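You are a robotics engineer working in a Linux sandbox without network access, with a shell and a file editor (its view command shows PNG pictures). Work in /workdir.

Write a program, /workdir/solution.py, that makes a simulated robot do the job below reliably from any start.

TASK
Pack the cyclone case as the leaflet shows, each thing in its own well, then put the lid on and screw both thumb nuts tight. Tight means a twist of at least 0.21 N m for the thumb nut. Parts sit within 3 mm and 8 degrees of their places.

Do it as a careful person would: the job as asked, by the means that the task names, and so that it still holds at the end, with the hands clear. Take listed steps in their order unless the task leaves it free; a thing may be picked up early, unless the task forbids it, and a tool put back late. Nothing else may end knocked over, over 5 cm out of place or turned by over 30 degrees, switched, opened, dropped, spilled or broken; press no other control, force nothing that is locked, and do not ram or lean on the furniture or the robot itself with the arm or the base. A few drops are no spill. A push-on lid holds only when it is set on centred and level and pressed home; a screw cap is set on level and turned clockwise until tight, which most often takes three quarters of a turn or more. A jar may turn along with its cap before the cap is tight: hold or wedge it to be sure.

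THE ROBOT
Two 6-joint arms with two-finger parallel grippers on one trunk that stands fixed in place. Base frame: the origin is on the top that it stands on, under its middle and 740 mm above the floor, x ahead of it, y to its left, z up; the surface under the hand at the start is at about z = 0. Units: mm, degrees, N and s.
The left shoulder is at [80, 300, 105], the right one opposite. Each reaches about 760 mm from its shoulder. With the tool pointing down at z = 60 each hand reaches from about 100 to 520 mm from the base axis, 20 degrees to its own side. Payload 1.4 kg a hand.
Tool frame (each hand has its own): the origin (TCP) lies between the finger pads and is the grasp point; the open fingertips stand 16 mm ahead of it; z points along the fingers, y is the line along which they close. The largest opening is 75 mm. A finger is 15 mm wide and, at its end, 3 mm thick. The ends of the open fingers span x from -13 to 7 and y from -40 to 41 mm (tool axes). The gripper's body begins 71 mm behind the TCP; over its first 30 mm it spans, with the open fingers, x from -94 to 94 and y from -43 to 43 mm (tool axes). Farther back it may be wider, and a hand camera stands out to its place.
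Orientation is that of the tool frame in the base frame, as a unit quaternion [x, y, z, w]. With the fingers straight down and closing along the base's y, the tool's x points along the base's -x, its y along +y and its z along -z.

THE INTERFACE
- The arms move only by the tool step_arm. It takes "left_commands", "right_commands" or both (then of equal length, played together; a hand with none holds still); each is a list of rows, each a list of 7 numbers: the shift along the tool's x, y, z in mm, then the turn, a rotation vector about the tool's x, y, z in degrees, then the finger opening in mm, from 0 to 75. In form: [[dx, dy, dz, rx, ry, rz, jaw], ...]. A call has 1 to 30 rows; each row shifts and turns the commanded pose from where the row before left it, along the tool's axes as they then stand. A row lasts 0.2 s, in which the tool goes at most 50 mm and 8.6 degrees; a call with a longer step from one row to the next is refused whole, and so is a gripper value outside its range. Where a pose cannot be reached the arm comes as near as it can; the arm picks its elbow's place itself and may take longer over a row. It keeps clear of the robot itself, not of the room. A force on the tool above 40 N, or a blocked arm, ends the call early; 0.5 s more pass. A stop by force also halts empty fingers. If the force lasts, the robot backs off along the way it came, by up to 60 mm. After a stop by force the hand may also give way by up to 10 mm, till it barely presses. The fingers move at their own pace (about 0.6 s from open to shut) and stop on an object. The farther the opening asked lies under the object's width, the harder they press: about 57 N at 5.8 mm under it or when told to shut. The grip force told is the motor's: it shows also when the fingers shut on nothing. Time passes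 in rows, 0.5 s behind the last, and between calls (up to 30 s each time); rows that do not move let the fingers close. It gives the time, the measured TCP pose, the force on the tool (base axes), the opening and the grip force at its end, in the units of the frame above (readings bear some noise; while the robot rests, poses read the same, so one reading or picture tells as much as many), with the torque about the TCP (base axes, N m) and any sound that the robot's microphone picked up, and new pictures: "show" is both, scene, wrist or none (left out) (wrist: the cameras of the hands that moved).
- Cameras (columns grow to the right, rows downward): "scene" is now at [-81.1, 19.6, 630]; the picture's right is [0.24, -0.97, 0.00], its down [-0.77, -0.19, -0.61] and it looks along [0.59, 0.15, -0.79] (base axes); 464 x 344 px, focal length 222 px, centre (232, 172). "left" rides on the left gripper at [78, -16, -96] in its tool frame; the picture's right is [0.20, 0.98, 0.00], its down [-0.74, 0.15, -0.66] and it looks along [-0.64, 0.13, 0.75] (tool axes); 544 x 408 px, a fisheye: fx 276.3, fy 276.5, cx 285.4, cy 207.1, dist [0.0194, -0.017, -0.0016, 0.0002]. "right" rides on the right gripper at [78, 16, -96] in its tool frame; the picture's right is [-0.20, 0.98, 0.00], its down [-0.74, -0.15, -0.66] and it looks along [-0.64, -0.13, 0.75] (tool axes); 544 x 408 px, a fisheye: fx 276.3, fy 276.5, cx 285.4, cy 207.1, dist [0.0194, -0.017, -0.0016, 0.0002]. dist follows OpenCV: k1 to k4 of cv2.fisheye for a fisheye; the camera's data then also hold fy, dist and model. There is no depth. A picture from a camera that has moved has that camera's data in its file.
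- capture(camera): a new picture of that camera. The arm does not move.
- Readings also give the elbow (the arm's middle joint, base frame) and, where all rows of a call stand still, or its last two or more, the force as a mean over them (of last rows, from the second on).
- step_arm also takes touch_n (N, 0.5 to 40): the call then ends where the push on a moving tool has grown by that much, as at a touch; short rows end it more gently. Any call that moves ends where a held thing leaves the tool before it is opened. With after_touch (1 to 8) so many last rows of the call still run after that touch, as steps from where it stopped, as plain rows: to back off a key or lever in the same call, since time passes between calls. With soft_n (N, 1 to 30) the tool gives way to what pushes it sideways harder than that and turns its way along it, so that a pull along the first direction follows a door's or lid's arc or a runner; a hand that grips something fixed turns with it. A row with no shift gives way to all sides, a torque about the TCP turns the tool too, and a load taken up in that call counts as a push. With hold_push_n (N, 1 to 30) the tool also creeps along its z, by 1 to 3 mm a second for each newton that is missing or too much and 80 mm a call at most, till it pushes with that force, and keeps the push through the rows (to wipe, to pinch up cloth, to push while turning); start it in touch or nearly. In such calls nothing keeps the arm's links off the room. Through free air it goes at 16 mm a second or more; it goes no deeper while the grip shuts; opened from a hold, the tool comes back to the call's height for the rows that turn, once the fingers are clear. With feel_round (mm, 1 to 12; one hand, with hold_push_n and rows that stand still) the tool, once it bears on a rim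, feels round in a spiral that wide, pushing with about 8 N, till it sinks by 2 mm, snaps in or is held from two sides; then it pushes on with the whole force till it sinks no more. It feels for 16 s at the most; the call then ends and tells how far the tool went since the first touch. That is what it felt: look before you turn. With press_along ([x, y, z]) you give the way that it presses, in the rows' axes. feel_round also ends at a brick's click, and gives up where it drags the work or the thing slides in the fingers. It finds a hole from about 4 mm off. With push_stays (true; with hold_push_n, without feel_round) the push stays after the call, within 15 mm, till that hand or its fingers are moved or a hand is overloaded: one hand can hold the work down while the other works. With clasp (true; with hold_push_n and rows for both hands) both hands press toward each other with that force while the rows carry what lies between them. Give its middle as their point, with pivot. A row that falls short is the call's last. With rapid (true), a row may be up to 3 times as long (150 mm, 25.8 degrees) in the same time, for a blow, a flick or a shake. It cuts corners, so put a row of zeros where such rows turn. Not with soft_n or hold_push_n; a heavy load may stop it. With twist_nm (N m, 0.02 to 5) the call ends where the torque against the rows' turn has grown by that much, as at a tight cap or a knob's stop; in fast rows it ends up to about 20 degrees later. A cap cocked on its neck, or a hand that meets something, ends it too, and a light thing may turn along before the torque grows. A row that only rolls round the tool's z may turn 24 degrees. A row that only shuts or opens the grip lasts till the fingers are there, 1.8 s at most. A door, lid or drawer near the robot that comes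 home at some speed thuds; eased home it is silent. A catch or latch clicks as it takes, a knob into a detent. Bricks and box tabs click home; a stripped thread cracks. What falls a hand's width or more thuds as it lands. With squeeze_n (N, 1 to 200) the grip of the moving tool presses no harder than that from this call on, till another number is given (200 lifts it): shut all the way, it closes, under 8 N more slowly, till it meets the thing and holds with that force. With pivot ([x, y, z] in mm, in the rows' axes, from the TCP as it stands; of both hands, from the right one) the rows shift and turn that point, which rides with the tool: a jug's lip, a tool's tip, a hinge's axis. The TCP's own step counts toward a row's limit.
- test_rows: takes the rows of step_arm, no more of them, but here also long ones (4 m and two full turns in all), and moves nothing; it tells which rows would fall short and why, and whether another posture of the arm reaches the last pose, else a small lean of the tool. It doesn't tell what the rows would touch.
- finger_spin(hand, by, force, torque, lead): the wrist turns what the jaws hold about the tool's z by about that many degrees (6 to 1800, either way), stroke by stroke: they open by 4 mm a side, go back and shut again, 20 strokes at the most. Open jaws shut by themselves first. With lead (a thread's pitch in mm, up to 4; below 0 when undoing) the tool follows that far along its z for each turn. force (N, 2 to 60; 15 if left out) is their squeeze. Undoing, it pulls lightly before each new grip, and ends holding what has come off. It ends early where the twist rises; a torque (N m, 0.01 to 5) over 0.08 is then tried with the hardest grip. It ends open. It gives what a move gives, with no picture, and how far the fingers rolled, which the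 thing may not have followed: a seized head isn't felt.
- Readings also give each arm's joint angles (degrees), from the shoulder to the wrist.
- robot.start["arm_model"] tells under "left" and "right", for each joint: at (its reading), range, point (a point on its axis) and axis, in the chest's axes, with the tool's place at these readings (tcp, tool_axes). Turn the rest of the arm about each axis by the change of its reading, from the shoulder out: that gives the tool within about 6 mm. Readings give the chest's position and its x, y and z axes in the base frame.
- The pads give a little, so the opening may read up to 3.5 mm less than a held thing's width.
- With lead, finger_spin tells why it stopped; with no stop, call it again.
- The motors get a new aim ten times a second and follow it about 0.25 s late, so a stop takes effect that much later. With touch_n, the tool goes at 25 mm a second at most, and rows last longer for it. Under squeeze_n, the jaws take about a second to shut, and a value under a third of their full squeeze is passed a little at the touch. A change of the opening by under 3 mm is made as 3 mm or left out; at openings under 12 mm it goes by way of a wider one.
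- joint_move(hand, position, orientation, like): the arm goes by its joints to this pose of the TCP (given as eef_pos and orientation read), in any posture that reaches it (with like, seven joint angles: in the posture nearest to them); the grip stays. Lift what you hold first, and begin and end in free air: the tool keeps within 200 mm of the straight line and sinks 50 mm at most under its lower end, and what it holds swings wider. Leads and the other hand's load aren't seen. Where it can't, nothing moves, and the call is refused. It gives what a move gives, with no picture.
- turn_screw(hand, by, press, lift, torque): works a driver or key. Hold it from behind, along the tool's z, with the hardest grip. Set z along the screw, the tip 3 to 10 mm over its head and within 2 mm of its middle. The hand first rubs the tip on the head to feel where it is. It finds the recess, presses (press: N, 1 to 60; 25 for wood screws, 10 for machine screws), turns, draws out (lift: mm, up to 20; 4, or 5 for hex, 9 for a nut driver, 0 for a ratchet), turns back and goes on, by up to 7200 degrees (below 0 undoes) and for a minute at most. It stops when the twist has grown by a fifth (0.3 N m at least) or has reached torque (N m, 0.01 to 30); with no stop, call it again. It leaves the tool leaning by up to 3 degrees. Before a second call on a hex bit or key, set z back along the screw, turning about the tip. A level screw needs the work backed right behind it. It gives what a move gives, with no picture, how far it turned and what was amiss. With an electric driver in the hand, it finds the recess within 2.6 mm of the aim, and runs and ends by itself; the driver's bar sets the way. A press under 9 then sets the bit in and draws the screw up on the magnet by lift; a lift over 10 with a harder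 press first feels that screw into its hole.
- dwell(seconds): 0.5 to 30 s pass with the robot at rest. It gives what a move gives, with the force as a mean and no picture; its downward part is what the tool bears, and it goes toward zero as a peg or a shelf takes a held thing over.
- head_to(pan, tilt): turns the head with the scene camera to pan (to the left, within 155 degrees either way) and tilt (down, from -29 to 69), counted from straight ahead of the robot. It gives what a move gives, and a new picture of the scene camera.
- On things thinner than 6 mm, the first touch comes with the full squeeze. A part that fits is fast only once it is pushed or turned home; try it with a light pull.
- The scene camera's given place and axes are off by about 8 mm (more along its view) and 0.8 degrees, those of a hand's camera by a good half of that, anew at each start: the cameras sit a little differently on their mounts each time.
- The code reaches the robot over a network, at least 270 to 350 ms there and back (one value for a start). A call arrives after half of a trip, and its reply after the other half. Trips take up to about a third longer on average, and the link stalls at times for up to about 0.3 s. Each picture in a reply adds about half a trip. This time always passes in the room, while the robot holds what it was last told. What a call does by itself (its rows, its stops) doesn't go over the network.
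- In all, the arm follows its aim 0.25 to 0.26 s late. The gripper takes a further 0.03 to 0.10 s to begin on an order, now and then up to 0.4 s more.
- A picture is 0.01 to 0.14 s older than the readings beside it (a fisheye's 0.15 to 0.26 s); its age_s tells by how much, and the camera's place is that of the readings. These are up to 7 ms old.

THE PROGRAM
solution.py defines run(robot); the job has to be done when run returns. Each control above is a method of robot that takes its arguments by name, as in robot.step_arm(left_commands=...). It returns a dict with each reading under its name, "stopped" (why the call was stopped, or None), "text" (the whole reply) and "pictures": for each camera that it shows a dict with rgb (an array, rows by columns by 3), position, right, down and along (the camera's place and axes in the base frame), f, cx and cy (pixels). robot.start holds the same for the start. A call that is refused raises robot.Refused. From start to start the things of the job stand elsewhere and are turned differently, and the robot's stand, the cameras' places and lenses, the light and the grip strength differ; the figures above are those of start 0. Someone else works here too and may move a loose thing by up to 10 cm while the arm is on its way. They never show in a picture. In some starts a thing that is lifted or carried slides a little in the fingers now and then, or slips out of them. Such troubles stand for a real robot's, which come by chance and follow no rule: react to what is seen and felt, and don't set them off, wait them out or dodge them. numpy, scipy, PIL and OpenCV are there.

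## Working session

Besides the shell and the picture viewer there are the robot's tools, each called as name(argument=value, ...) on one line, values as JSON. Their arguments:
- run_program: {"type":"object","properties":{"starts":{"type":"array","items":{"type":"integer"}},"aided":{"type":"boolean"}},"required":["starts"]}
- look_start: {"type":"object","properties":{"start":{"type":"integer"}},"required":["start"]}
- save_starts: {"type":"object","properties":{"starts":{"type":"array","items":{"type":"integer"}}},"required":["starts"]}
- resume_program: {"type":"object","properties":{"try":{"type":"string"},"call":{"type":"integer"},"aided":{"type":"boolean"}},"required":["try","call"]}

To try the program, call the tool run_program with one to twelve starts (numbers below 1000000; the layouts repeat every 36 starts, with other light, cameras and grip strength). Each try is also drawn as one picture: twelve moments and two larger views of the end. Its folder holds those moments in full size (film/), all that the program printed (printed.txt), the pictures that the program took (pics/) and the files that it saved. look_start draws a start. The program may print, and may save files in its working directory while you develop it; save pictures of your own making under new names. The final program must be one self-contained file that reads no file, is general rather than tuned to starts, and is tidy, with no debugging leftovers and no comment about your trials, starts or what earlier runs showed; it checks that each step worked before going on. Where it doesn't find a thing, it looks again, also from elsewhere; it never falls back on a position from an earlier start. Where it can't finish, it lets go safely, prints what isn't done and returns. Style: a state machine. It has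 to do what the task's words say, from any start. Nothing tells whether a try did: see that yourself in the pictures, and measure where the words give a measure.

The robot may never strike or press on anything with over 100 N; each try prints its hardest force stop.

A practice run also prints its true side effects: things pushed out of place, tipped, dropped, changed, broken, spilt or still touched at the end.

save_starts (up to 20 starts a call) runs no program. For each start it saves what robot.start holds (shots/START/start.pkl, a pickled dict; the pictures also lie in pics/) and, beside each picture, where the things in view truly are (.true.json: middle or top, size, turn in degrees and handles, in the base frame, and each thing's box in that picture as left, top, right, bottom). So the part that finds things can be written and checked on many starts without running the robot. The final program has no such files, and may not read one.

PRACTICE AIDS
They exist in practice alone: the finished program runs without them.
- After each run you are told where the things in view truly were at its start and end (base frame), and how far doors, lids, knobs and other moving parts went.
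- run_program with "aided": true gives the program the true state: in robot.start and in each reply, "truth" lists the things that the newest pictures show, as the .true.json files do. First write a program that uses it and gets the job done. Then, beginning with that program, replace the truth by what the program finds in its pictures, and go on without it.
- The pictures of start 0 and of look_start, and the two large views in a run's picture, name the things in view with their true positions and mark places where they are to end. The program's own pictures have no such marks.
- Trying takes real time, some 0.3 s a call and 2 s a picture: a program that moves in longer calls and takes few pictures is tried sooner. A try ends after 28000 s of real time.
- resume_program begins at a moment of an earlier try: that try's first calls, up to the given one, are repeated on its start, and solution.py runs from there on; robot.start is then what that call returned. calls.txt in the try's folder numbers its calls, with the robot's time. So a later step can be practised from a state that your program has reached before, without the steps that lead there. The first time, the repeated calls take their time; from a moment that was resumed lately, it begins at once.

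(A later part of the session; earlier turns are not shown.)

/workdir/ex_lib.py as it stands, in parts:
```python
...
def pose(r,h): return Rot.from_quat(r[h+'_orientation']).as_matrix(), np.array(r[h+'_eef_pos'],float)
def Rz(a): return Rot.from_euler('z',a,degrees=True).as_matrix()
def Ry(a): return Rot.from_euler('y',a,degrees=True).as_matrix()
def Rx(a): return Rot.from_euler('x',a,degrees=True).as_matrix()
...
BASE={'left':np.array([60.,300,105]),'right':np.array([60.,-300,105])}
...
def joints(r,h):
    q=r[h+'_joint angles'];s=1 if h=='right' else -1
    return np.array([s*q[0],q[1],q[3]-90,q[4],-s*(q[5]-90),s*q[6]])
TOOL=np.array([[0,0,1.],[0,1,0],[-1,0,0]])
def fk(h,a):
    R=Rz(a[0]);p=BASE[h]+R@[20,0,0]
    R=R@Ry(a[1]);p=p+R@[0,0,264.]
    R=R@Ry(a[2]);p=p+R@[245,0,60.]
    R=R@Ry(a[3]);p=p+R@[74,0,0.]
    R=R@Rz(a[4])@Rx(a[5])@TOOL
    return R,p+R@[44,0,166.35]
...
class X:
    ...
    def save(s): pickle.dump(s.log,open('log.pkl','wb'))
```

run_program(starts=[9], aided=true)

```text
start 9: the program ran to its end; ended at 132 s after 52 calls; force stops 0; side effects: none; picture: runs/006_start9/film.png
truly, at the start (base frame, mm): cyclone case middle [350.0, 20.0, 51.0], turned -90.0 degrees; large battery middle [465.0, -191.0, 31.0], turned 4.0 degrees; large battery middle [316.0, -216.0, 31.0], turned -88.0 degrees; large battery middle [325.0, -150.0, 31.0], turned -90.0 degrees; large battery middle [446.0, -272.0, 31.0], turned -37.0 degrees; tablet tube middle [467.0, 335.0, 33.0], turned -105.0 degrees; antiseptic flask middle [411.0, 230.0, 33.0], turned -162.0 degrees; pocket radio middle [214.0, -198.0, 31.0], turned 15.0 degrees; pocket torch middle [201.0, -69.0, 15.0], turned -75.0 degrees; flat sardine tin middle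 [190.0, 142.0, 30.0], turned -84.0 degrees; flat sardine tin middle [378.0, -192.0, 30.0], turned -75.0 degrees; storm candle middle [321.0, 187.0, 29.0], turned -81.0 degrees; storm candle middle [255.0, 205.0, 29.0], turned -81.0 degrees; storm candle middle [472.0, 237.0, 29.0], turned 116.0 degrees; storm matchbox middle [493.0, -20.0, 27.0], turned -141.0 degrees; bandage roll middle [485.0, -137.0, 27.0], turned 3.0 degrees
truly, at the end (base frame, mm): cyclone case middle [350.0, 20.0, 51.0], turned -90.0 degrees; large battery middle [465.0, -191.0, 31.0], turned 4.0 degrees; large battery middle [316.0, -216.0, 31.0], turned -88.0 degrees; large battery middle [325.0, -150.0, 31.0], turned -90.0 degrees; large battery middle [446.0, -272.0, 31.0], turned -37.0 degrees; tablet tube middle [467.0, 335.0, 33.0], turned -105.0 degrees; antiseptic flask middle [411.0, 230.0, 33.0], turned -162.0 degrees; pocket radio middle [214.0, -198.0, 31.0], turned 15.0 degrees; pocket torch middle [201.0, -69.0, 15.0], turned -75.0 degrees; flat sardine tin middle [190.0, 142.0, 30.0], turned -84.0 degrees; flat sardine tin middle [378.0, -192.0, 30.0], turned -75.0 degrees; storm candle middle [321.0, 187.0, 29.0], turned -81.0 degrees; storm candle middle [255.0, 205.0, 29.0], turned -81.0 degrees; storm candle middle [472.0, 237.0, 29.0], turned 116.0 degrees; storm matchbox middle [493.0, -20.0, 27.0], turned -141.0 degrees; bandage roll middle [485.0, -137.0, 27.0], turned 3.0 degrees
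] err [ 1.5 -2.  -0.8] dq [-0.2   0.64 -0.53  0.18 -0.3  -0.3 ] mv [ 1 -1  1 -1  1  1] F [2.3, 0.4, 0.8] None t 65.2
l cmd [251.56   9.99 175.93] err [-0.06  1.11  0.77] dq [-0.13 -0.71  0.76 -0.62  0.42  0.15] mv [-1  1 -1  1 -1 -1] F [-2.4, 2.7, -2.6] None t 68.3
l cmd [250.06  68.73 139.83] err [ 1.44 -1.63 -0.23] dq [-0.3   0.93 -0.9   0.45  0.38  0.18] mv [ 1 -1  1 -1 -1 -1] F [3.2, -3.2, 1.5] None t 70.1
l cmd [266.17  55.17 152.49] err [-1.87 -0.97 -1.09] dq [-0.29 -0.35  0.7  -0.55 -0.18  0.33] mv [-1  1 -1  1  1 -1] F [-2.5, 3.0, -2.9] None t 72.1
l cmd [321.2   85.31 140.1 ] err [-2.3   1.19  0.1 ] dq [-0.21 -1.11  1.37 -0.7   0.28 -0.26] mv [ 1  1 -1  1 -1  1] F [-3.9, 2.8, -1.7] None t 73.9
l cmd [317.    91.52 168.16] err [ 0.4  -1.72 -2.46] dq [ 0.02  0.8  -0.46  0.19 -0.28 -0.39] mv [-1 -1  1 -1  1  1] F [2.2, -1.4, 1.0] None t 78.9
l cmd [307.62 108.16 139.77] err [ 0.78 -0.16 -1.17] dq [-0.15  0.55 -0.47  0.25  0.41  0.33] mv [ 1 -1  1 -1 -1 -1] F [3.4, -2.4, 1.8] None t 84.7
l cmd [291.57  87.13 147.39] err [ 0.33  2.47 -0.69] dq [ 0.34 -0.7   1.13 -0.7   0.27 -0.45] mv [-1  1 -1  1 -1  1] F [-2.7, 2.3, -2.3] None t 88.3
l cmd [258.02 -14.19 135.02] err [-0.72  1.99  1.28] dq [ 0.25 -0.28 -0.    0.41 -0.32 -0.57] mv [-1  1  1 -1  1  1] F [-0.6, 1.7, -0.4] None t 92.1
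l cmd [352.61  93.49 189.  ] err [ 1.09 -1.09 -6.5 ] dq [-0.28  0.77  0.44 -0.49  0.5   0.25] mv [ 1 -1 -1  1 -1 -1] F [-0.3, -0.9, -0.8] None t 99.2
l cmd [251.8    3.8  158.57] err [0.4  2.   3.83] dq [ 0.16 -0.61 -0.04  0.22  0.08 -0.38] mv [-1  1  1 -1 -1  1] F [-0.3, -0.6, 1.4] None t 107.4
l cmd [353.84  27.95 180.43] err [-1.94  2.05 -1.03] dq [-0.08 -0.49  0.74 -0.1   0.46  0.44] mv [ 1  1 -1  1 -1 -1] F [-3.4, 2.1, -2.8] None t 114.5
l cmd [260.38  68.79 150.4 ] err [ 2.32  1.11 -1.1 ] dq [ 0.31  0.52 -0.33  0.28  0.3  -0.03] mv [-1 -1  1 -1 -1  1] F [3.3, -3.8, 3.6] None t 119.2
l cmd [317.52 113.69 139.73] err [-1.72 -0.29 -0.73] dq [-0.05 -0.37  0.57 -0.34 -0.24 -0.15] mv [ 1  1 -1  1  1  1] F [-2.4, 1.9, -1.9] None t 122.0
l cmd [251.79 -55.93 166.59] err [ 0.21  4.43 -0.59] dq [ 0.19 -0.26  0.29  0.57  0.42  0.4 ] mv [-1  1 -1 -1 -1 -1] F [-1.7, 3.2, -2.2] None t 126.8
l cmd [320.  80. 125.] err [-1.1 -1.7  0.3] dq [-0.19 -0.21  0.23 -0.32 -0.2  -0.39] mv [ 1  1 -1  1  1  1] F [1.4, -1.9, 1.2] None t 129.6
l cmd [380. 300. 150.] err [ 2.1 -1.5 -2.3] dq [-0.3   0.74 -0.43 -0.02  0.2  -0.6 ] mv [ 1 -1  1 -1  0  1] F [6.8, -0.3, 3.8] None t 131.8
251.1162555217743
```

```bash
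cd /workdir; head -36 runs/006_start9/printed.txt; ls runs/006_start9/pics/*.png | xargs -n1 basename | tr '\n' ' '; python3 -c "
from PIL import Image
import glob
f=sorted(glob.glob('runs/006_start9/pics/*_right.png'))[1:]
M=Image.new('RGB',(544*3,408*3))
for i,n in enumerate(f[:9]):
    M.paste(Image.open(n).rotate(180),((i%3)*544,(i//3)*408))
M.save('v/a.png')"
```

```text
[ 0.33 -0.21  0.11] [ 0.05 -0.01  0.05  0.03 -0.04  0.03]
r cmd [ 380. -300.  150.] err [ 1.2  3.2 -1.4] dq [ 0.4   0.44 -0.33  0.08  0.3   0.3 ] mv [-1 -1  1 -1 -1 -1] F [4.8, 1.1, 3.2] None t 1.1
r cmd [341.91 -49.86 137.25] err [-1.51 -0.24  4.05] dq [-0.01 -0.31 -0.46  0.67  0.27 -0.42] mv [ 1  1  1 -1 -1  1] F [-1.9, -1.2, -0.8] None t 3.8
r cmd [ 370.54 -119.29  182.16] err [-1.14  0.69  0.14] dq [ 0.25 -0.48  0.64 -0.38 -0.18  0.26] mv [-1  1 -1  1  1 -1] F [-2.7, -1.4, -2.5] None t 5.8
r cmd [244.53 -87.69 171.88] err [ 2.87 -1.11  0.62] dq [-0.46  0.54 -0.74  0.52 -0.18  0.07] mv [ 1 -1  1 -1  1 -1] F [2.6, 2.6, 2.4] None t 8.0
r cmd [350.15 -18.88 142.43] err [-2.05  0.28  3.67] dq [ 0.18 -0.71  0.29  0.11 -0.04  0.42] mv [-1  1 -1  1 -1 -1] F [-5.1, -3.2, -2.3] None t 10.2
r cmd [291.5   34.52 153.59] err [ 0.6   1.98 -1.89] dq [-0.03  1.15 -1.26  0.76  0.43 -0.34] mv [ 1 -1  1 -1 -1  1] F [3.3, 3.5, 2.7] None t 12.2
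r cmd [249.37 -32.61 143.27] err [-0.27  2.31 -0.47] dq [ 0.34  0.86 -0.9   0.66 -0.2   0.48] mv [-1 -1  1 -1  1 -1] F [2.4, 3.0, 2.0] None t 14.2
r cmd [248.32 -14.82 145.92] err [-0.92 -1.68  1.08] dq [-0.32 -0.84  0.86 -0.49  0.52 -0.46] mv [ 1  1 -1  1 -1  1] F [-2.1, -4.3, -2.3] None t 15.8
r cmd [365.73 -12.19 175.4 ] err [-1.03 -1.31  0.3 ] dq [ 0.09 -0.75  0.95 -0.49 -0.33 -0.44] mv [-1  1 -1  1  1  1] F [-5.1, -3.2, -3.4] None t 18.0
r cmd [250.67 -30.48 158.67] err [ 1.63  1.78 -1.77] dq [-0.22  0.82 -0.53  0.04  0.24  0.3 ] mv [ 1 -1  1 -1 -1 -1] F [2.4, 2.5, 1.5] None t 21.0
r cmd [263.28 -14.31 185.05] err [ 0.82 -1.19  1.05] dq [-0.4  -0.27  0.11 -0.16  0.48 -0.69] mv [ 1  1 -1  1 -1  1] F [-2.6, -3.7, -3.1] None t 22.8
r cmd [ 372.77 -117.41  155.08] err [ 0.63  0.71 -1.58] dq [ 0.24  0.58 -0.41  0.22 -0.28 -0.4 ] mv [-1  1  1 -1  1  1] F [4.9, 2.3, 2.7] None t 25.8
r cmd [269.23 108.83 179.68] err [ 1.77 -1.33  2.52] dq [-0.26 -0.37  0.01 -0.07 -0.14  0.35] mv [ 1  1 -1  1  1 -1] F [-1.0, -5.7, -3.4] None t 32.6
r cmd [266.73 -17.16 185.06] err [ 2.27  4.06 -2.46] dq [ 0.21  1.04 -0.84 -0.23 -0.12 -0.27] mv [-1 -1  1  1  1  1] F [2.8, 3.8, 1.9] None t 38.6
r cmd [324.16  16.09 139.89] err [-3.46 -3.99  1.61] dq [ 0.07 -0.88  0.82  0.33 -0.23 -0.41] mv [-1  1 -1 -1  1  1] F [-3.4, -2.6, -1.5] None t 40.8
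r cmd [320. -80. 125.] err [ 1.1  4.4 -2.3] dq [ 0.29  0.89 -0.77 -0.12  0.3   0.39] mv [-1 -1  1  1 -1 -1] F [1.1, 0.8, -1.8] None t 44.1
r cmd [320. -80. 125.] err [ 1.1  4.5 -2.2] dq [ 0.29  0.89 -0.77 -0.12  0.3   0.49] mv [0 0 0 0 0 0] F [1.6, 1.3, -0.1] None t 45.1
r cmd [322. -80. 125.] err [-0.6  4.2 -2.2] dq [ 0.38  0.5  -0.21 -0.29  0.3   0.58] mv [-1  1 -1  1  0 -1] F [0.6, 1.6, -0.9] None t 46.1
r cmd [324. -80. 125.] err [-2.4  2.7 -2.1] dq [ 0.37  0.21  0.26 -0.27  0.3   0.57] mv [-1  1 -1  1  0 -1] F [-3.5, -1.3, -1.5] None t 47.2
r cmd [326. -80. 125.] err [-2.   2.  -0.3] dq [ 0.26 -0.18  0.33 -0.26  0.3   0.56] mv [-1  1 -1  1  0 -1] F [-2.1, -0.2, -2.8] None t 48.3
r cmd [328. -80. 125.] err [-2.3  2.   0.6] dq [ 0.25 -0.47  0.61 -0.44  0.3   0.55] mv [-1  1 -1  1  0 -1] F [-3.9, -2.0, -2.3] None t 49.3
r cmd [330. -80. 125.] err [-2.3  2.   0.7] dq [ 0.23 -0.57  0.7  -0.53  0.3   0.53] mv [-1  1 -1  1  0 -1] F [-4.7, -2.5, -2.9] None t 50.4
r cmd [326. -80. 125.] err [0.9 2.8 0.8] dq [ 0.06  0.12 -0.37 -0.26  0.3   0.26] mv [ 1 -1  1 -1  0  1] F [2.5, 1.9, 0.8] None t 51.4
r cmd [322. -80. 125.] err [ 1.9  0.9 -2.5] dq [-0.22  0.8  -0.51  0.11  0.3  -0.12] mv [ 1 -1  1 -1  0  1] F [3.6, 2.3, 1.2] None t 52.4
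r cmd [318. -80. 125.] err [ 1.5  0.1 -3.3] dq [-0.3   0.97 -0.62  0.35  0.3  -0.2 ] mv [ 1 -1  1 -1  0  1] F [4.8, 3.1, 0.8] None t 53.4
r cmd [314. -80. 125.] err [ 1.3  0.4 -2.7] dq [-0.19  0.92 -0.6   0.38  0.3  -0.29] mv [ 1 -1  1 -1  0  1] F [5.3, 3.4, 2.9] None t 54.5
r cmd [314. -80. 129.] err [ 0.8  0.  -6.4] dq [-0.19  0.83  0.43 -0.37  0.3  -0.19] mv [ 0  1 -1  1  0  0] F [-1.9, -2.2, -3.3] None t 55.5
r cmd [314. -80. 133.] err [ 0.1  0.2 -7. ] dq [-0.19  0.73  0.6  -0.43  0.3  -0.09] mv [ 0  1 -1  1  0  0] F [0.0, -1.3, -3.0] None t 56.5
r cmd [314. -80. 137.] err [ 0.   0.2 -6.2] dq [-0.09  0.61  0.59 -0.5   0.3  -0.09] mv [ 0  1 -1  1  0  0] F [0.8, -1.1, -2.3] None t 57.5
r cmd [314. -80. 133.] err [ 1.   0.6 -2.5] dq [-0.19  0.73 -0.4   0.17  0.3  -0.19] mv [ 0 -1  1 -1  0  0] F [2.0, 1.4, 1.8] None t 58.6
r cmd [314. -80. 129.] err [ 1.   0.  -1.8] dq [-0.19  0.83 -0.57  0.43  0.3  -0.19] mv [ 0 -1  1 -1  0  0] F [3.5, 2.5, 3.4] None t 59.6
r cmd [314. -80. 125.] err [ 0.6  0.8 -2. ] dq [-0.09  0.92 -0.7   0.48  0.3  -0.09] mv [ 0 -1  1 -1  0  0] F [4.0, 2.6, 1.3] None t 60.7
r cmd [314. -80. 121.] err [ 0.5  0.7 -2. ] dq [-0.09  0.89 -0.71  0.52  0.3  -0.09] mv [ 0 -1  1 -1  0  0] F [3.8, 3.6, 1.7] None t 61.8
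r cmd [ 380. -300.  150.] err [ 1.3 -0.4 -3.6] dq [ 0.1   0.64 -0.03 -0.22 -0.3   0.3 ] mv [-1 -1  1 -1  0 -1] F [4.5, 0.5, 1.4] None t 64.0
[ 0.   -0.04 -0.42] [ 0.04 -0.04 -0.05  0.05 -0.07  0.05]
000_left.png 000_right.png 000_scene.png 002_right.png 003_right.png 005_right.png 006_right.png 007_right.png 009_right.png 010_right.png 011_right.png 013_right.png 014_right.png 015_right.png 017_right.png 019_right.png 021_right.png 047_left.png 048_left.png 049_left.png 051_left.png 052_left.png 054_left.png 056_left.png 057_left.png 059_left.png 063_left.png 064_left.png 066_left.png 067_left.png 069_left.png 
```

View /workdir/v/a.png

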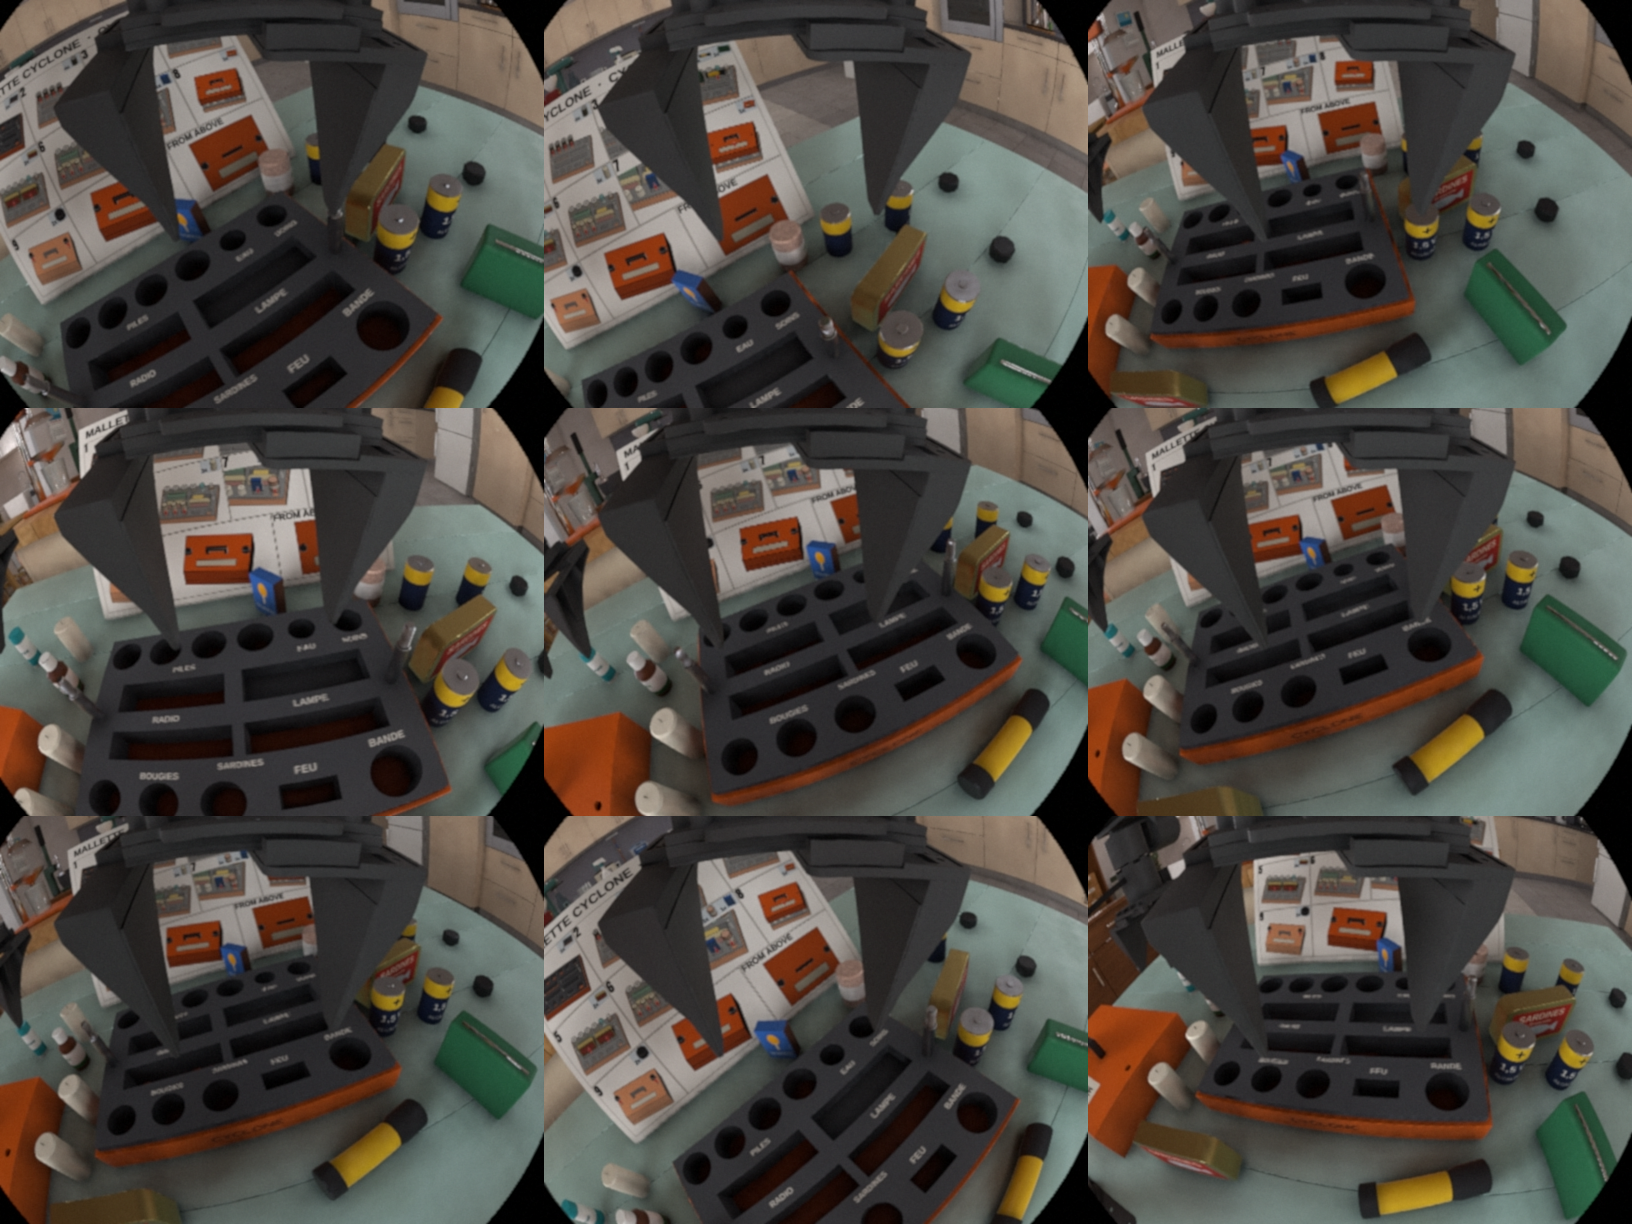

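```bash
cd /workdir; cat > vis0.py <<'E'
from ex_lib import *
import cv2
K=np.array([0.0194,-0.017,-0.0016,0.0002])
def camof(c): return np.array([c['right'],c['down'],c['along']],float).T,np.array(c['position'],float)
def proj(Rc,pc,P):
    Q=(P-pc)@Rc;r=np.hypot(Q[...,0],Q[...,1])+1e-9;t=np.arctan2(r,Q[...,2]);t2=t*t
    d=t*(1+t2*(K[0]+t2*(K[1]+t2*(K[2]+t2*K[3]))))/r
    return np.stack([276.3*Q[...,0]*d+285.4,276.5*Q[...,1]*d+207.1],-1)
_t=np.linspace(0,1.5,2000);_d=_t*(1+_t**2*(K[0]+_t**2*(K[1]+_t**2*(K[2]+_t**2*K[3]))))
def ray(uv):
    uv=np.asarray(uv,float);x=(uv[...,0]-285.4)/276.3;y=(uv[...,1]-207.1)/276.5;d=np.hypot(x,y)+1e-9;t=np.interp(d,_d,_t)
    return np.stack([np.sin(t)*x/d,np.sin(t)*y/d,np.cos(t)],-1)
def ortho(rgb,Rc,pc,cx,cy,yaw,z,w=170,h=130,s=3):
    u,v=np.meshgrid(np.arange(-w*s,w*s)/s,-np.arange(-h*s,h*s)/s)
    P=np.stack([u,v,np.full_like(u,z)],-1)@Rz(yaw).T+[cx,cy,0]
    uv=proj(Rc,pc,P).astype(np.float32)
    return cv2.remap(rgb,uv[...,0],uv[...,1],cv2.INTER_CUBIC)
def save(n,rgb): cv2.imwrite('v/'+n+'.png',np.clip(rgb,0,255).astype(np.uint8)[...,::-1])
def gam(im,g=0.6): return (255*(im/255.)**g).astype(np.uint8)
E
cat > t.py <<'E'
from vis0 import *
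L=[e for e in pickle.load(open('runs/006_start9/log.pkl','rb')) if e['r']['pictures']]
ims=[]
for i in [3,4,15,17]:
    c=L[i]['r']['pictures'][L[i]['h']];ims.append(gam(ortho(c['rgb'],*camof(c),350,20,-90,40,s=2.5)))
save('a',np.vstack([np.hstack(ims[:2]),np.hstack(ims[2:])]))
E
python3 t.py
```

```text
(no output)
```

View /workdir/v/a.png

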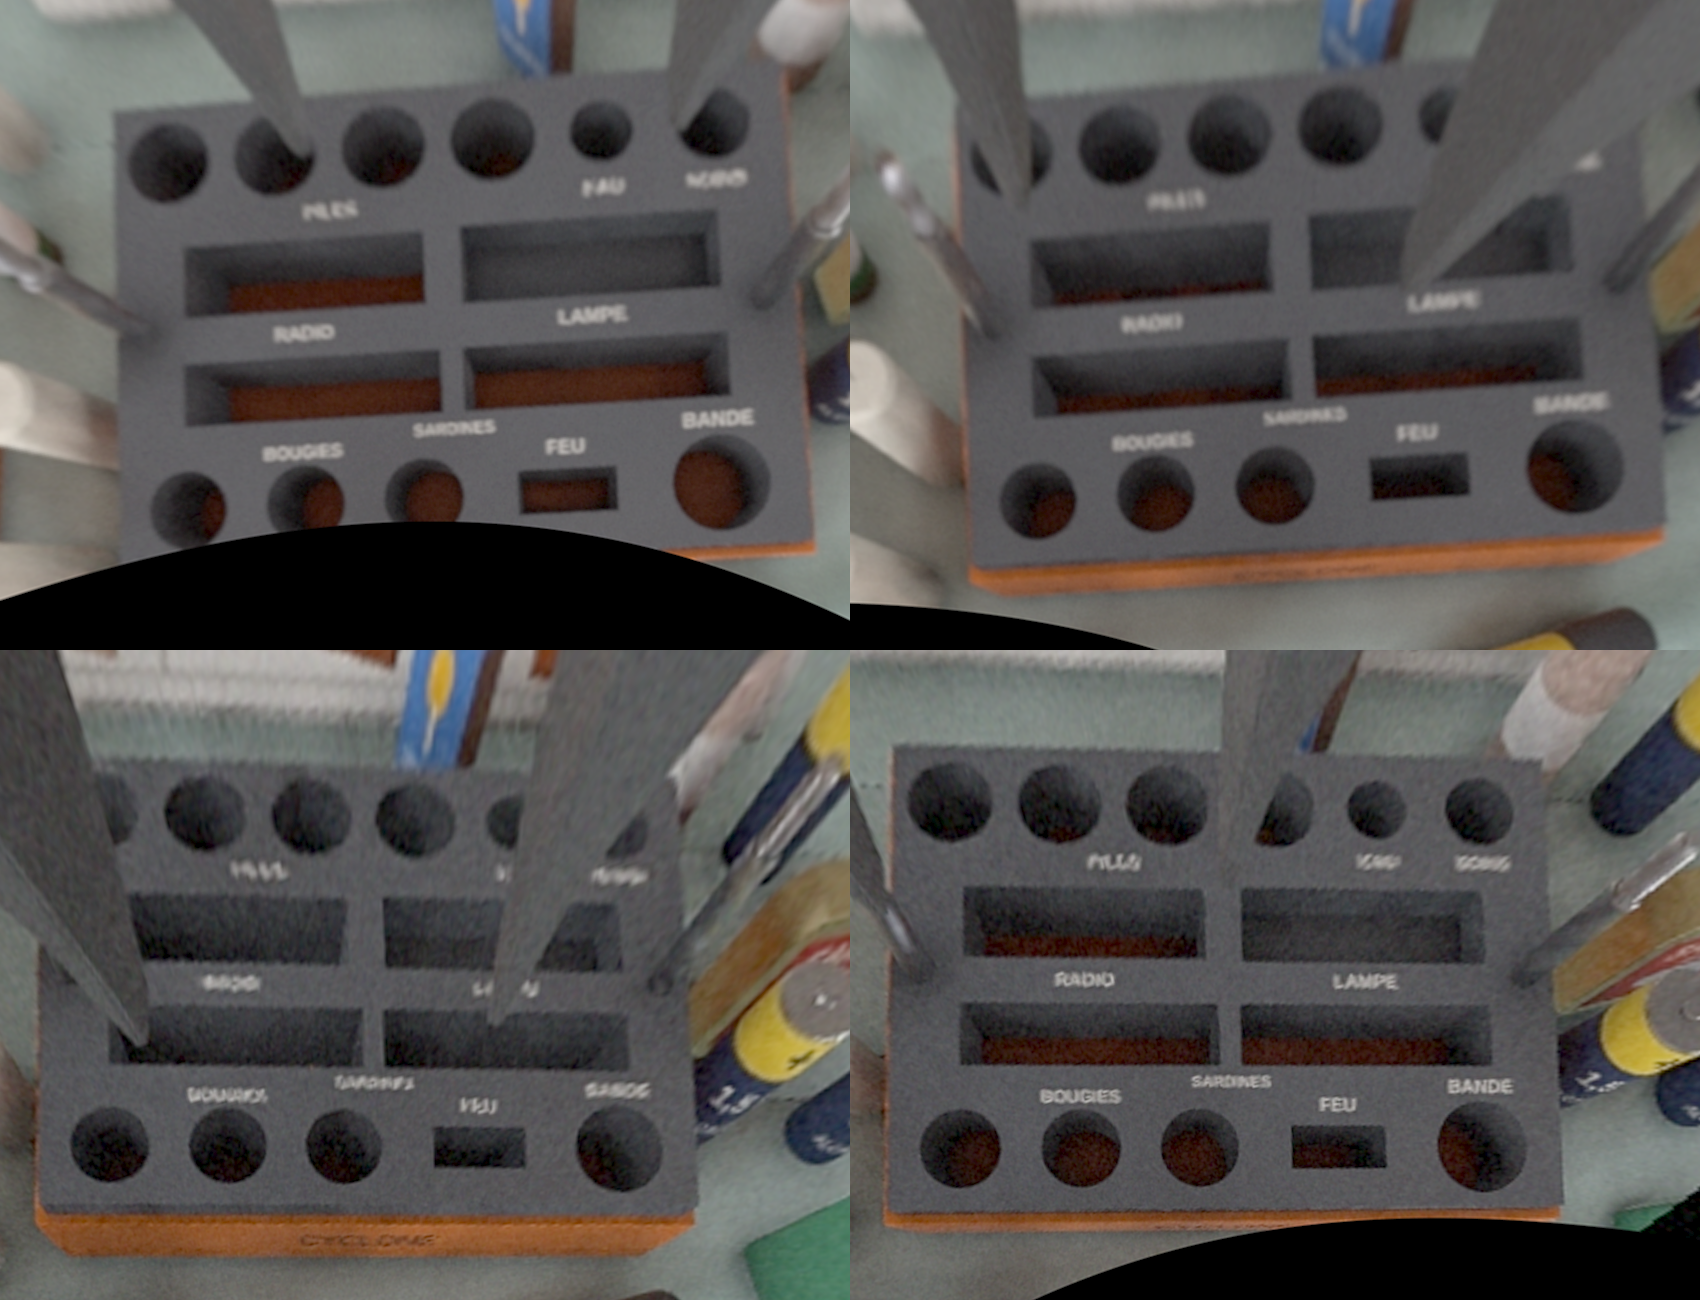

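```bash
cd /workdir; cat > ba0.py <<'E'
from vis0 import *
from scipy.optimize import least_squares
from scipy.ndimage import map_coordinates
H=cv2.getPerspectiveTransform(np.float32([(893,745),(1541,760),(1562,1203),(888,1213)]),np.float32([(-136,96),(136,96),(136,-96),(-136,-96)]))
def h(*p): return cv2.perspectiveTransform(np.float32([[p]]),H)[0,0]
circ=[[*h(*p),r] for p,r in [((950,803),17.5),((1060,804),17.5),((1167,805),17.5),((1274,807),17.5),((1377,809),13),((1479,811),15),((960,1149),16),((1081,1148),16),((1199,1147),16),((1481,1146),19)]]
rect=[[*(h(*a)+h(*b))/2,*abs(h(*a)-h(*b))/2] for a,b in [((963,887),(1204,957)),((1242,890),(1483,962)),((960,1004),(1219,1066)),((1241,1004),(1492,1064)),((1291,1125),(1386,1167))]]+[[0,0,136,96]]
g0=np.r_[np.ravel(circ),np.ravel(rect)]
def contour(g):
    P=[];N=[];I=[]
    for i,(x,y,r) in enumerate(g[:30].reshape(-1,3)):
        a=np.arange(24)*np.pi/12;n=np.c_[np.cos(a),np.sin(a)];P.append([x,y]+r*n);N.append(n);I+=[i]*24
    for i,(x,y,a,b) in enumerate(g[30:54].reshape(-1,4)):
        for n,m in(((1,0),6),((-1,0),6),((0,1),16),((0,-1),16)):
            if i==5:m*=3
            n=np.array(n);t=np.linspace(-.85,.85,m)[:,None]*np.abs(n[::-1])
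            P.append([x,y]+(n+t)*[a,b]);N.append(np.tile(n,(m,1)));I+=[10+i]*m
    P=np.vstack(P);N=np.vstack(N)
    return np.c_[P,np.zeros(len(P))],np.c_[N,np.zeros(len(P))],np.array(I)
def fingermask(L,hh):
    S=np.array([e['r']['pictures'][hh]['rgb'] for e in L if e['h']==hh]).astype(np.float32)
    m=(cv2.GaussianBlur(S.std(0).mean(-1),(0,0),1.5)<9).astype(np.uint8)
    return cv2.dilate(cv2.morphologyEx(m,cv2.MORPH_OPEN,np.ones((7,7))),np.ones((13,13)))
def measure(gray,mask,Rc,pc,P,N,rng_):
    uv=proj(Rc,pc,P);T=np.cross([0,0,1],N);t=proj(Rc,pc,P+.3*T)-uv;n=np.c_[t[:,1],-t[:,0]];n/=np.linalg.norm(n,axis=1)[:,None]
    n*=np.sign(((proj(Rc,pc,P+.3*N)-uv)*n).sum(1))[:,None]
    s=np.arange(-rng_-1,rng_+1.01,.5);q=uv[:,None]+s[None,:,None]*n[:,None]
    v=map_coordinates(gray,[q[...,1],q[...,0]],order=1,mode='nearest');d=(v[:,2:]-v[:,:-2]);s=s[1:-1]
    dd=d*np.exp(-.5*(s/(rng_*.8))**2);k=np.clip(dd.argmax(1),1,len(s)-2);i=np.arange(len(k))
    a,b,c=d[i,k-1],d[i,k],d[i,k+1];off=s[k]+.5*np.clip(.5*(a-c)/(a-2*b+c-1e-9),-1,1)
    good=(uv[:,0]>8)&(uv[:,0]<536)&(uv[:,1]>8)&(uv[:,1]<400)&(b>.04)
    ui=np.clip(uv.astype(int),0,[543,407]);good&=mask[ui[:,1],ui[:,0]]==0
    return uv+off[:,None]*n,n,good,b
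def pert(Rc,pc,x,c):
    dR=Rot.from_rotvec(x[:3],degrees=True).as_matrix();return dR@Rc,c+dR@(pc-c)+x[3:]
def fit(gray,mask,Rc,pc,P,N,rs):
    for r in rs:
        m,n,g,b=measure(gray,mask,Rc,pc,P,N,r)
        f=lambda x:np.r_[((proj(*pert(Rc,pc,x,pc),P[g])-m[g])*n[g]).sum(1),x*.05]
        x=least_squares(f,np.zeros(6),loss='cauchy',f_scale=max(.5,r/5),max_nfev=6).x;Rc,pc=pert(Rc,pc,x,pc)
    m,n,g,b=measure(gray,mask,Rc,pc,P,N,3);e=((proj(Rc,pc,P)-m)*n).sum(1)
    return Rc,pc,((abs(e)<1)&g).sum()
if __name__=='__main__':
    L=[e for e in pickle.load(open('runs/006_start9/log.pkl','rb')) if e['r']['pictures']]
    masks={hh:fingermask(L,hh) for hh in('left','right')}
    P,N,I=contour(g0);C=Rz(-90);c0=np.array([350,20,40.]);V=[];rng=np.random.default_rng(0)
    for e in L:
        c=e['r']['pictures'][e['h']];gray=np.log(cv2.GaussianBlur(c['rgb'].astype(np.float32).mean(-1),(0,0),.8)+10)
        Rc,pc=camof(c);Rc=C.T@Rc;pc=C.T@(pc-c0);tcp=C.T@(pose(e['r'],e['h'])[1]-c0)
        best=max((fit(gray,masks[e['h']],*pert(Rc,pc,np.r_[rng.normal(0,2.5,3),rng.normal(0,3,3)],tcp),P,N,[14,10,7,4,3]) for k in range(14)),key=lambda t:t[2])
        V.append([gray,masks[e['h']],best[0],best[1]]);print(best[2],end=' ')
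    g=g0.copy()
    for it in range(4):
        P,N,I=contour(g);Ms=[measure(*v,P,N,2.5) for v in V]
        def f(x):
            P,N,I=contour(g+x[:54]);o=[]
            for k,(v,(m,n,gd,b)) in enumerate(zip(V,Ms)): o.append(((proj(*pert(v[2],v[3],x[54+6*k:60+6*k],v[3]),P[gd])-m[gd])*n[gd]).sum(1))
            o.append(x[:54]*.01);o.append(x[50:53]*100);o.append([100*(x[1]+g[1]-x[10]-g[10])*0]);return np.concatenate(o)
        s=least_squares(f,np.zeros(54+6*len(V)),loss='cauchy',f_scale=.5,max_nfev=5);g+=s.x[:54]
        for k,v in enumerate(V): v[2],v[3]=pert(v[2],v[3],s.x[54+6*k:60+6*k],v[3])
        print(np.median(abs(s.fun)))
    print(g[:30].reshape(-1,3));print(g[30:].reshape(-1,4))
    pickle.dump((g,[v[2:] for v in V],masks),open('ba0.pkl','wb'))
    for e,v in zip(L,V):
        hh=e['h'];Rc,pc=camof(e['r']['pictures'][hh]);R,p=pose(e['r'],hh);Rt=C@v[2];pt=C@v[3]+c0;dR=Rt@Rc.T
        print(hh[0],joints(e['r'],hh),'rot',Rot.from_matrix(dR).as_rotvec(degrees=True),'intool',R.T@Rot.from_matrix(dR).as_rotvec(degrees=True),'dtcp',pt+dR@(p-pc)-p)
E
time python3 ba0.py
```

```text
332 162 339 340 340 343 345 291 323 353 130 87 358 344 420 390 447 474 460 397 424 256 279 232 403 454 396 365 0.20136170037619577
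0.21314456972979007
0.21869100273312034
0.2223313352486837
[[-113.41   73.83   16.54]
 [ -68.71   73.78   16.6 ]
 [ -24.15   73.84   16.59]
 [  20.46   73.78   16.59]
 [  63.98   73.69   11.98]
 [ 108.4    73.64   13.98]
 [-108.11  -70.2    15.33]
 [ -60.45  -70.1    15.35]
 [ -12.87  -70.06   15.32]
 [ 103.28  -69.94   18.23]]
[[-58.61  23.09  48.89  14.34]
 [ 56.68  22.96  50.69  15.53]
 [-56.58 -23.51  51.94  12.39]
 [ 56.75 -23.46  51.77  12.36]
 [ 43.69 -69.99  18.84   8.19]
 [ -0.    -0.07 136.46  97.85]]
r [37.4 17.1 -9.2 70.2 -2.9 56. ] rot [ 2.11 -2.15 -2.76] intool [-2.25 -1.75  2.93] dtcp [-3.9   6.03  0.27]
r [ 26.8  17.7 -19.8  81.3  -3.   45.2] rot [ 2.02 -2.97 -2.6 ] intool [-2.41 -2.44  2.82] dtcp [-3.42  4.82  0.07]
r [42.   2.4  0.9 78.   1.8 36.8] rot [ 1.94 -2.19 -2.99] intool [-1.44 -2.71  2.85] dtcp [-6.83  5.82 -1.41]
r [ 40.3  32.  -31.9  81.9   1.7  31.8] rot [ 1.89 -2.09 -2.73] intool [-1.27 -2.61  2.63] dtcp [-6.42  6.62 -1.98]
r [ 50.2  25.1 -22.2  74.4   0.6  53.5] rot [ 2.04 -1.54 -2.71] intool [-1.8  -1.92  2.64] dtcp [-7.49  8.32 -1.4 ]
r [48.7  7.9  2.  68.8  0.7 50.1] rot [ 2.04 -1.83 -2.59] intool [-1.78 -2.19  2.49] dtcp [-9.23  8.12 -1.43]
r [51.3 12.5 -4.8 73.3 -1.2 51.1] rot [ 2.11 -1.79 -2.89] intool [-1.78 -2.11  2.89] dtcp [-7.82  7.43 -2.15]
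r [ 36.6  26.1 -28.4  78.5   3.3  61.8] rot [ 1.87 -1.8  -2.58] intool [-2.28 -1.45  2.46] dtcp [-4.57  7.6   1.67]
r [ 49.6  15.6 -10.8  77.8   3.6  25.2] rot [ 1.9  -1.85 -2.95] intool [-0.7  -2.79  2.73] dtcp [-8.16  6.22 -3.02]
r [ 51.9  16.2 -18.9  80.5  -2.9  31.9] rot [ 2.39 -1.65 -2.77] intool [-1.11 -2.56  2.89] dtcp [-9.1   7.18 -2.04]
r [ 25.6  17.1 -12.1  75.8  -2.3  56.6] rot [ 1.45 -2.68 -2.76] intool [-2.28 -1.86  2.87] dtcp [-2.52  5.29  1.42]
r [ 68.   32.5 -39.2  81.9   0.2 -86.1] rot [ 0.22  0.98 -2.52] intool [-0.18 -0.31  2.69] dtcp [-2.43 10.94  0.41]
r [ 47.7  17.8 -19.5  83.1   1.2  52.2] rot [ 1.94 -1.87 -2.54] intool [-1.89 -2.05  2.44] dtcp [-8.98  9.29 -1.64]
r [ 42.8  26.3 -21.   77.3   3.6  71.9] rot [ 1.64 -1.89 -2.59] intool [-2.4  -1.21  2.4 ] dtcp [-5.76  8.61 -0.99]
l [-51.3  20.1 -21.4  85.2  -1.4 -38.2] rot [-2.08 -2.18 -0.51] intool [ 1.57 -2.55  0.63] dtcp [-10.1 -16.6   0.3]
l [-44.1   2.    9.2  66.4  -2.1 -39.7] rot [-1.87 -2.56 -0.78] intool [ 1.78 -2.56  0.98] dtcp [ -9.36 -15.13   2.85]
l [-44.1   9.6  -2.2  75.5   0.1 -51.9] rot [-2.02 -2.44 -0.78] intool [ 2.39 -2.07  0.8 ] dtcp [ -8.38 -16.35   2.64]
l [-35.   18.5 -10.9  79.    0.2 -38.2] rot [-1.69 -2.69 -0.57] intool [ 1.87 -2.58  0.57] dtcp [ -5.79 -14.56   1.53]
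l [-48.1   4.2   2.2  70.9   3.3  71.7] rot [-2.26 -1.68 -0.63] intool [-2.57 -1.26  0.4 ] dtcp [-5.59 -3.78  2.27]
l [-31.    2.8   8.6  67.1   0.7 -60.9] rot [-1.45 -2.85 -0.83] intool [ 2.76 -1.61  0.81] dtcp [ -3.31 -15.14   5.75]
l [-41.6  12.8  -5.3  76.   -0.4  -2.6] rot [-2.01 -2.57 -0.33] intool [-0.02 -3.26  0.38] dtcp [ -8.91 -10.24   0.19]
l [-64.8  15.2  -4.7  67.4   3.4  55. ] rot [-2.23 -1.03 -0.61] intool [-1.96 -1.55  0.44] dtcp [-8.43 -6.36 -1.43]
l [ -29.    12.9  -12.7   84.2    1.3 -102.9] rot [-1.21 -2.04 -0.67] intool [2.3  0.66 0.6 ] dtcp [  4.85 -15.38   6.3 ]
l [-64.   12.   -6.9  75.7   0.7  71.1] rot [-2.1  -0.99 -0.48] intool [-2.17 -0.86  0.44] dtcp [-6.78 -6.93  0.62]
l [-36.1  16.8 -15.8  77.   -0.7 -93.6] rot [-1.37 -2.49 -0.82] intool [ 2.81 -0.    0.92] dtcp [ -0.48 -17.1    7.2 ]
l [-47.2   6.1   1.8  70.   -2.8   0.7] rot [-2.09 -2.37 -0.55] intool [-0.23 -3.1   0.76] dtcp [-10.22 -10.62   0.79]
l [-42.7  11.   -0.9  75.    1.   50.2] rot [-2.29 -2.05 -0.71] intool [-2.13 -2.24  0.63] dtcp [-7.93 -5.36  0.56]
l [-54.3  18.5 -15.   72.5  -2.5 -73.3] rot [-1.79 -2.19 -0.51] intool [ 2.42 -1.34  0.79] dtcp [ -6.93 -18.19   2.57]
real	0m24.424s
user	0m28.746s
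sys	0m0.523s
```

```bash
cd /workdir; cat > cal0.py <<'E'
from vis0 import *
from scipy.optimize import least_squares
L=[e for e in pickle.load(open('runs/006_start9/log.pkl','rb')) if e['r']['pictures']]
g,V,masks=pickle.load(open('ba0.pkl','rb'))
C=Rz(-90)
def frames(h,a):
    o=[];R=Rz(a[0]);o.append((BASE[h],np.array([0,0,1.])));p=BASE[h]+R@[20,0,0];y=R[:,1];o.append((p,y))
    R=R@Ry(a[1]);p=p+R@[0,0,264.];o.append((p,y))
    R=R@Ry(a[2]);p=p+R@[245,0,60.];o.append((p,y))
    R=R@Ry(a[3]);p=p+R@[74,0,0.];o.append((p,R[:,2]))
    R=R@Rz(a[4]);o.append((p,R[:,0]));R=R@Rx(a[5])@TOOL
    return o,R,p+R@[44,0,166.35]
def grav(h,a):
    o,R,p=frames(h,a)
    ms=[(1.5,(o[1][0]+o[2][0])/2,1),(1.0,(o[2][0]+o[3][0])/2,2),(.45,o[3][0]*.3+o[4][0]*.7,3),(.4,o[4][0]+R@[0,0,10],4),(.6,o[4][0]+R@[5,0,70],5)]
    return np.array([sum(m*np.cross(c-o[j][0],[0,0,-9.81e-3])@o[j][1] for m,c,k in ms if k>=j) for j in range(6)])
D=[]
for e,v in zip(L,V):
    h=e['h'];Rc,pc=camof(e['r']['pictures'][h]);u,_,vt=np.linalg.svd(Rc);Rc=u@vt;R,p=pose(e['r'],h);a=joints(e['r'],h)
    D.append((h,a,grav(h,a),Rc,pc,C@v[0],C@v[1],R,p,e['cmd']-a))
def model(x,d):
    h,a,G,Rc,pc,Rt,pt,R,p,lag=d;k=0 if h=='left' else 1;y=x[2+k*24:26+k*24]
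    R0,p0=fk(h,a);R1,p1=fk(h,a+y[:6]+y[12:18]*G+y[18:24]*lag)
    Rm=R0.T@Rc@Rot.from_rotvec(y[6:9],degrees=True).as_matrix();pm=R0.T@(pc-p0)+y[9:12]
    return R1@Rm,p1+R1@pm
def res(x,d):
    Rp,pp=model(x,d);Rt=d[5];pt=d[6]*(1+x[1])+[350,20,40+x[0]]
    return np.r_[Rot.from_matrix(Rt@Rp.T).as_rotvec(degrees=True),pt+Rt@[0,0,150]-pp-Rp@[0,0,150]]
for name,sg,sl in(('offs',1e-4,1e-4),('grav',2,1e-4),('lag',2,1)):
    sig=np.r_[10,.05,np.tile([5]*6+[1]*3+[5]*3+[sg]*6+[sl]*6,2)]
    s=least_squares(lambda x:np.r_[np.concatenate([res(x,d)/[.1,.1,.1,.4,.4,.4] for d in D]),x/sig],np.zeros(50),loss='soft_l1',x_scale=sig)
    print(name,'z,scale',s.x[:2]*[1,100]);print(s.x[2:].reshape(8,6));r=np.array([res(s.x,d) for d in D]);print('rms',r.std(0),'max',abs(r).max(0))
print(np.array([d[2] for d in D])[::4])
E
python3 cal0.py
```

```text
offs z,scale [ 9.86 -2.55]
[[-1.66 -0.64  0.32 -2.43  0.35 -1.27]
 [-0.3  -0.3   0.11  2.92 -3.51 -3.96]
 [ 0.    0.    0.    0.    0.    0.  ]
 [-0.    0.   -0.    0.   -0.   -0.  ]
 [ 1.04 -0.25 -1.16 -0.43 -0.32  3.27]
 [-0.75  0.19  0.77  4.08 -3.16  4.15]
 [-0.    0.   -0.    0.   -0.    0.  ]
 [-0.   -0.    0.   -0.    0.    0.  ]]
rms [0.41 0.2  0.17 1.29 1.32 1.43] max [1.7  0.66 0.32 4.08 2.62 3.14]
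grav z,scale [ 4.15 -2.31]
[[-1.73 -2.87 -7.1  -2.09  0.42 -1.32]
 [-0.15 -0.32  0.08  2.94 -3.32  3.25]
 [-0.    0.28  1.5  -0.23  2.8   1.03]
 [-0.   -0.    0.    0.   -0.   -0.  ]
 [ 1.   -1.32  1.83 -1.38 -0.3   3.29]
 [-0.7   0.15  0.66  4.04 -2.73  7.86]
 [-0.    0.07 -0.38  1.18  0.74  0.58]
 [-0.   -0.    0.   -0.    0.    0.  ]]
rms [0.37 0.24 0.16 1.21 1.41 1.11] max [1.59 0.94 0.32 3.83 3.41 2.64]
lag z,scale [ 5.55 -2.75]
[[-1.67 -3.1  -7.01 -1.76  0.37 -1.26]
 [-0.18 -0.31  0.08  2.23 -3.64  4.46]
 [-0.    0.32  1.4  -0.09  1.77 -0.03]
 [-0.57 -0.1  -0.02  0.06 -0.16 -0.17]
 [ 0.92 -1.65  4.58 -1.86 -0.28  3.25]
 [-0.66  0.19  0.64  3.6  -1.98  5.87]
 [ 0.    0.09 -0.82  1.3   1.61  0.21]
 [-0.31 -0.17 -0.16 -0.18  0.22 -0.05]]
rms [0.37 0.23 0.1  1.04 1.51 1.08] max [1.6  0.83 0.21 2.78 4.74 2.9 ]
[[ 0.    7.51  5.07  0.27 -0.   -0.  ]
 [ 0.    8.55  5.03  0.29 -0.03 -0.01]
 [ 0.    7.15  4.92  0.15 -0.04 -0.  ]
 [ 0.    7.38  4.84  0.19 -0.03 -0.  ]
 [ 0.    6.33  4.95  0.16  0.02  0.  ]
 [ 0.    6.76  4.93  0.13  0.    0.  ]
 [ 0.    7.4   5.    0.29  0.03  0.01]]
```

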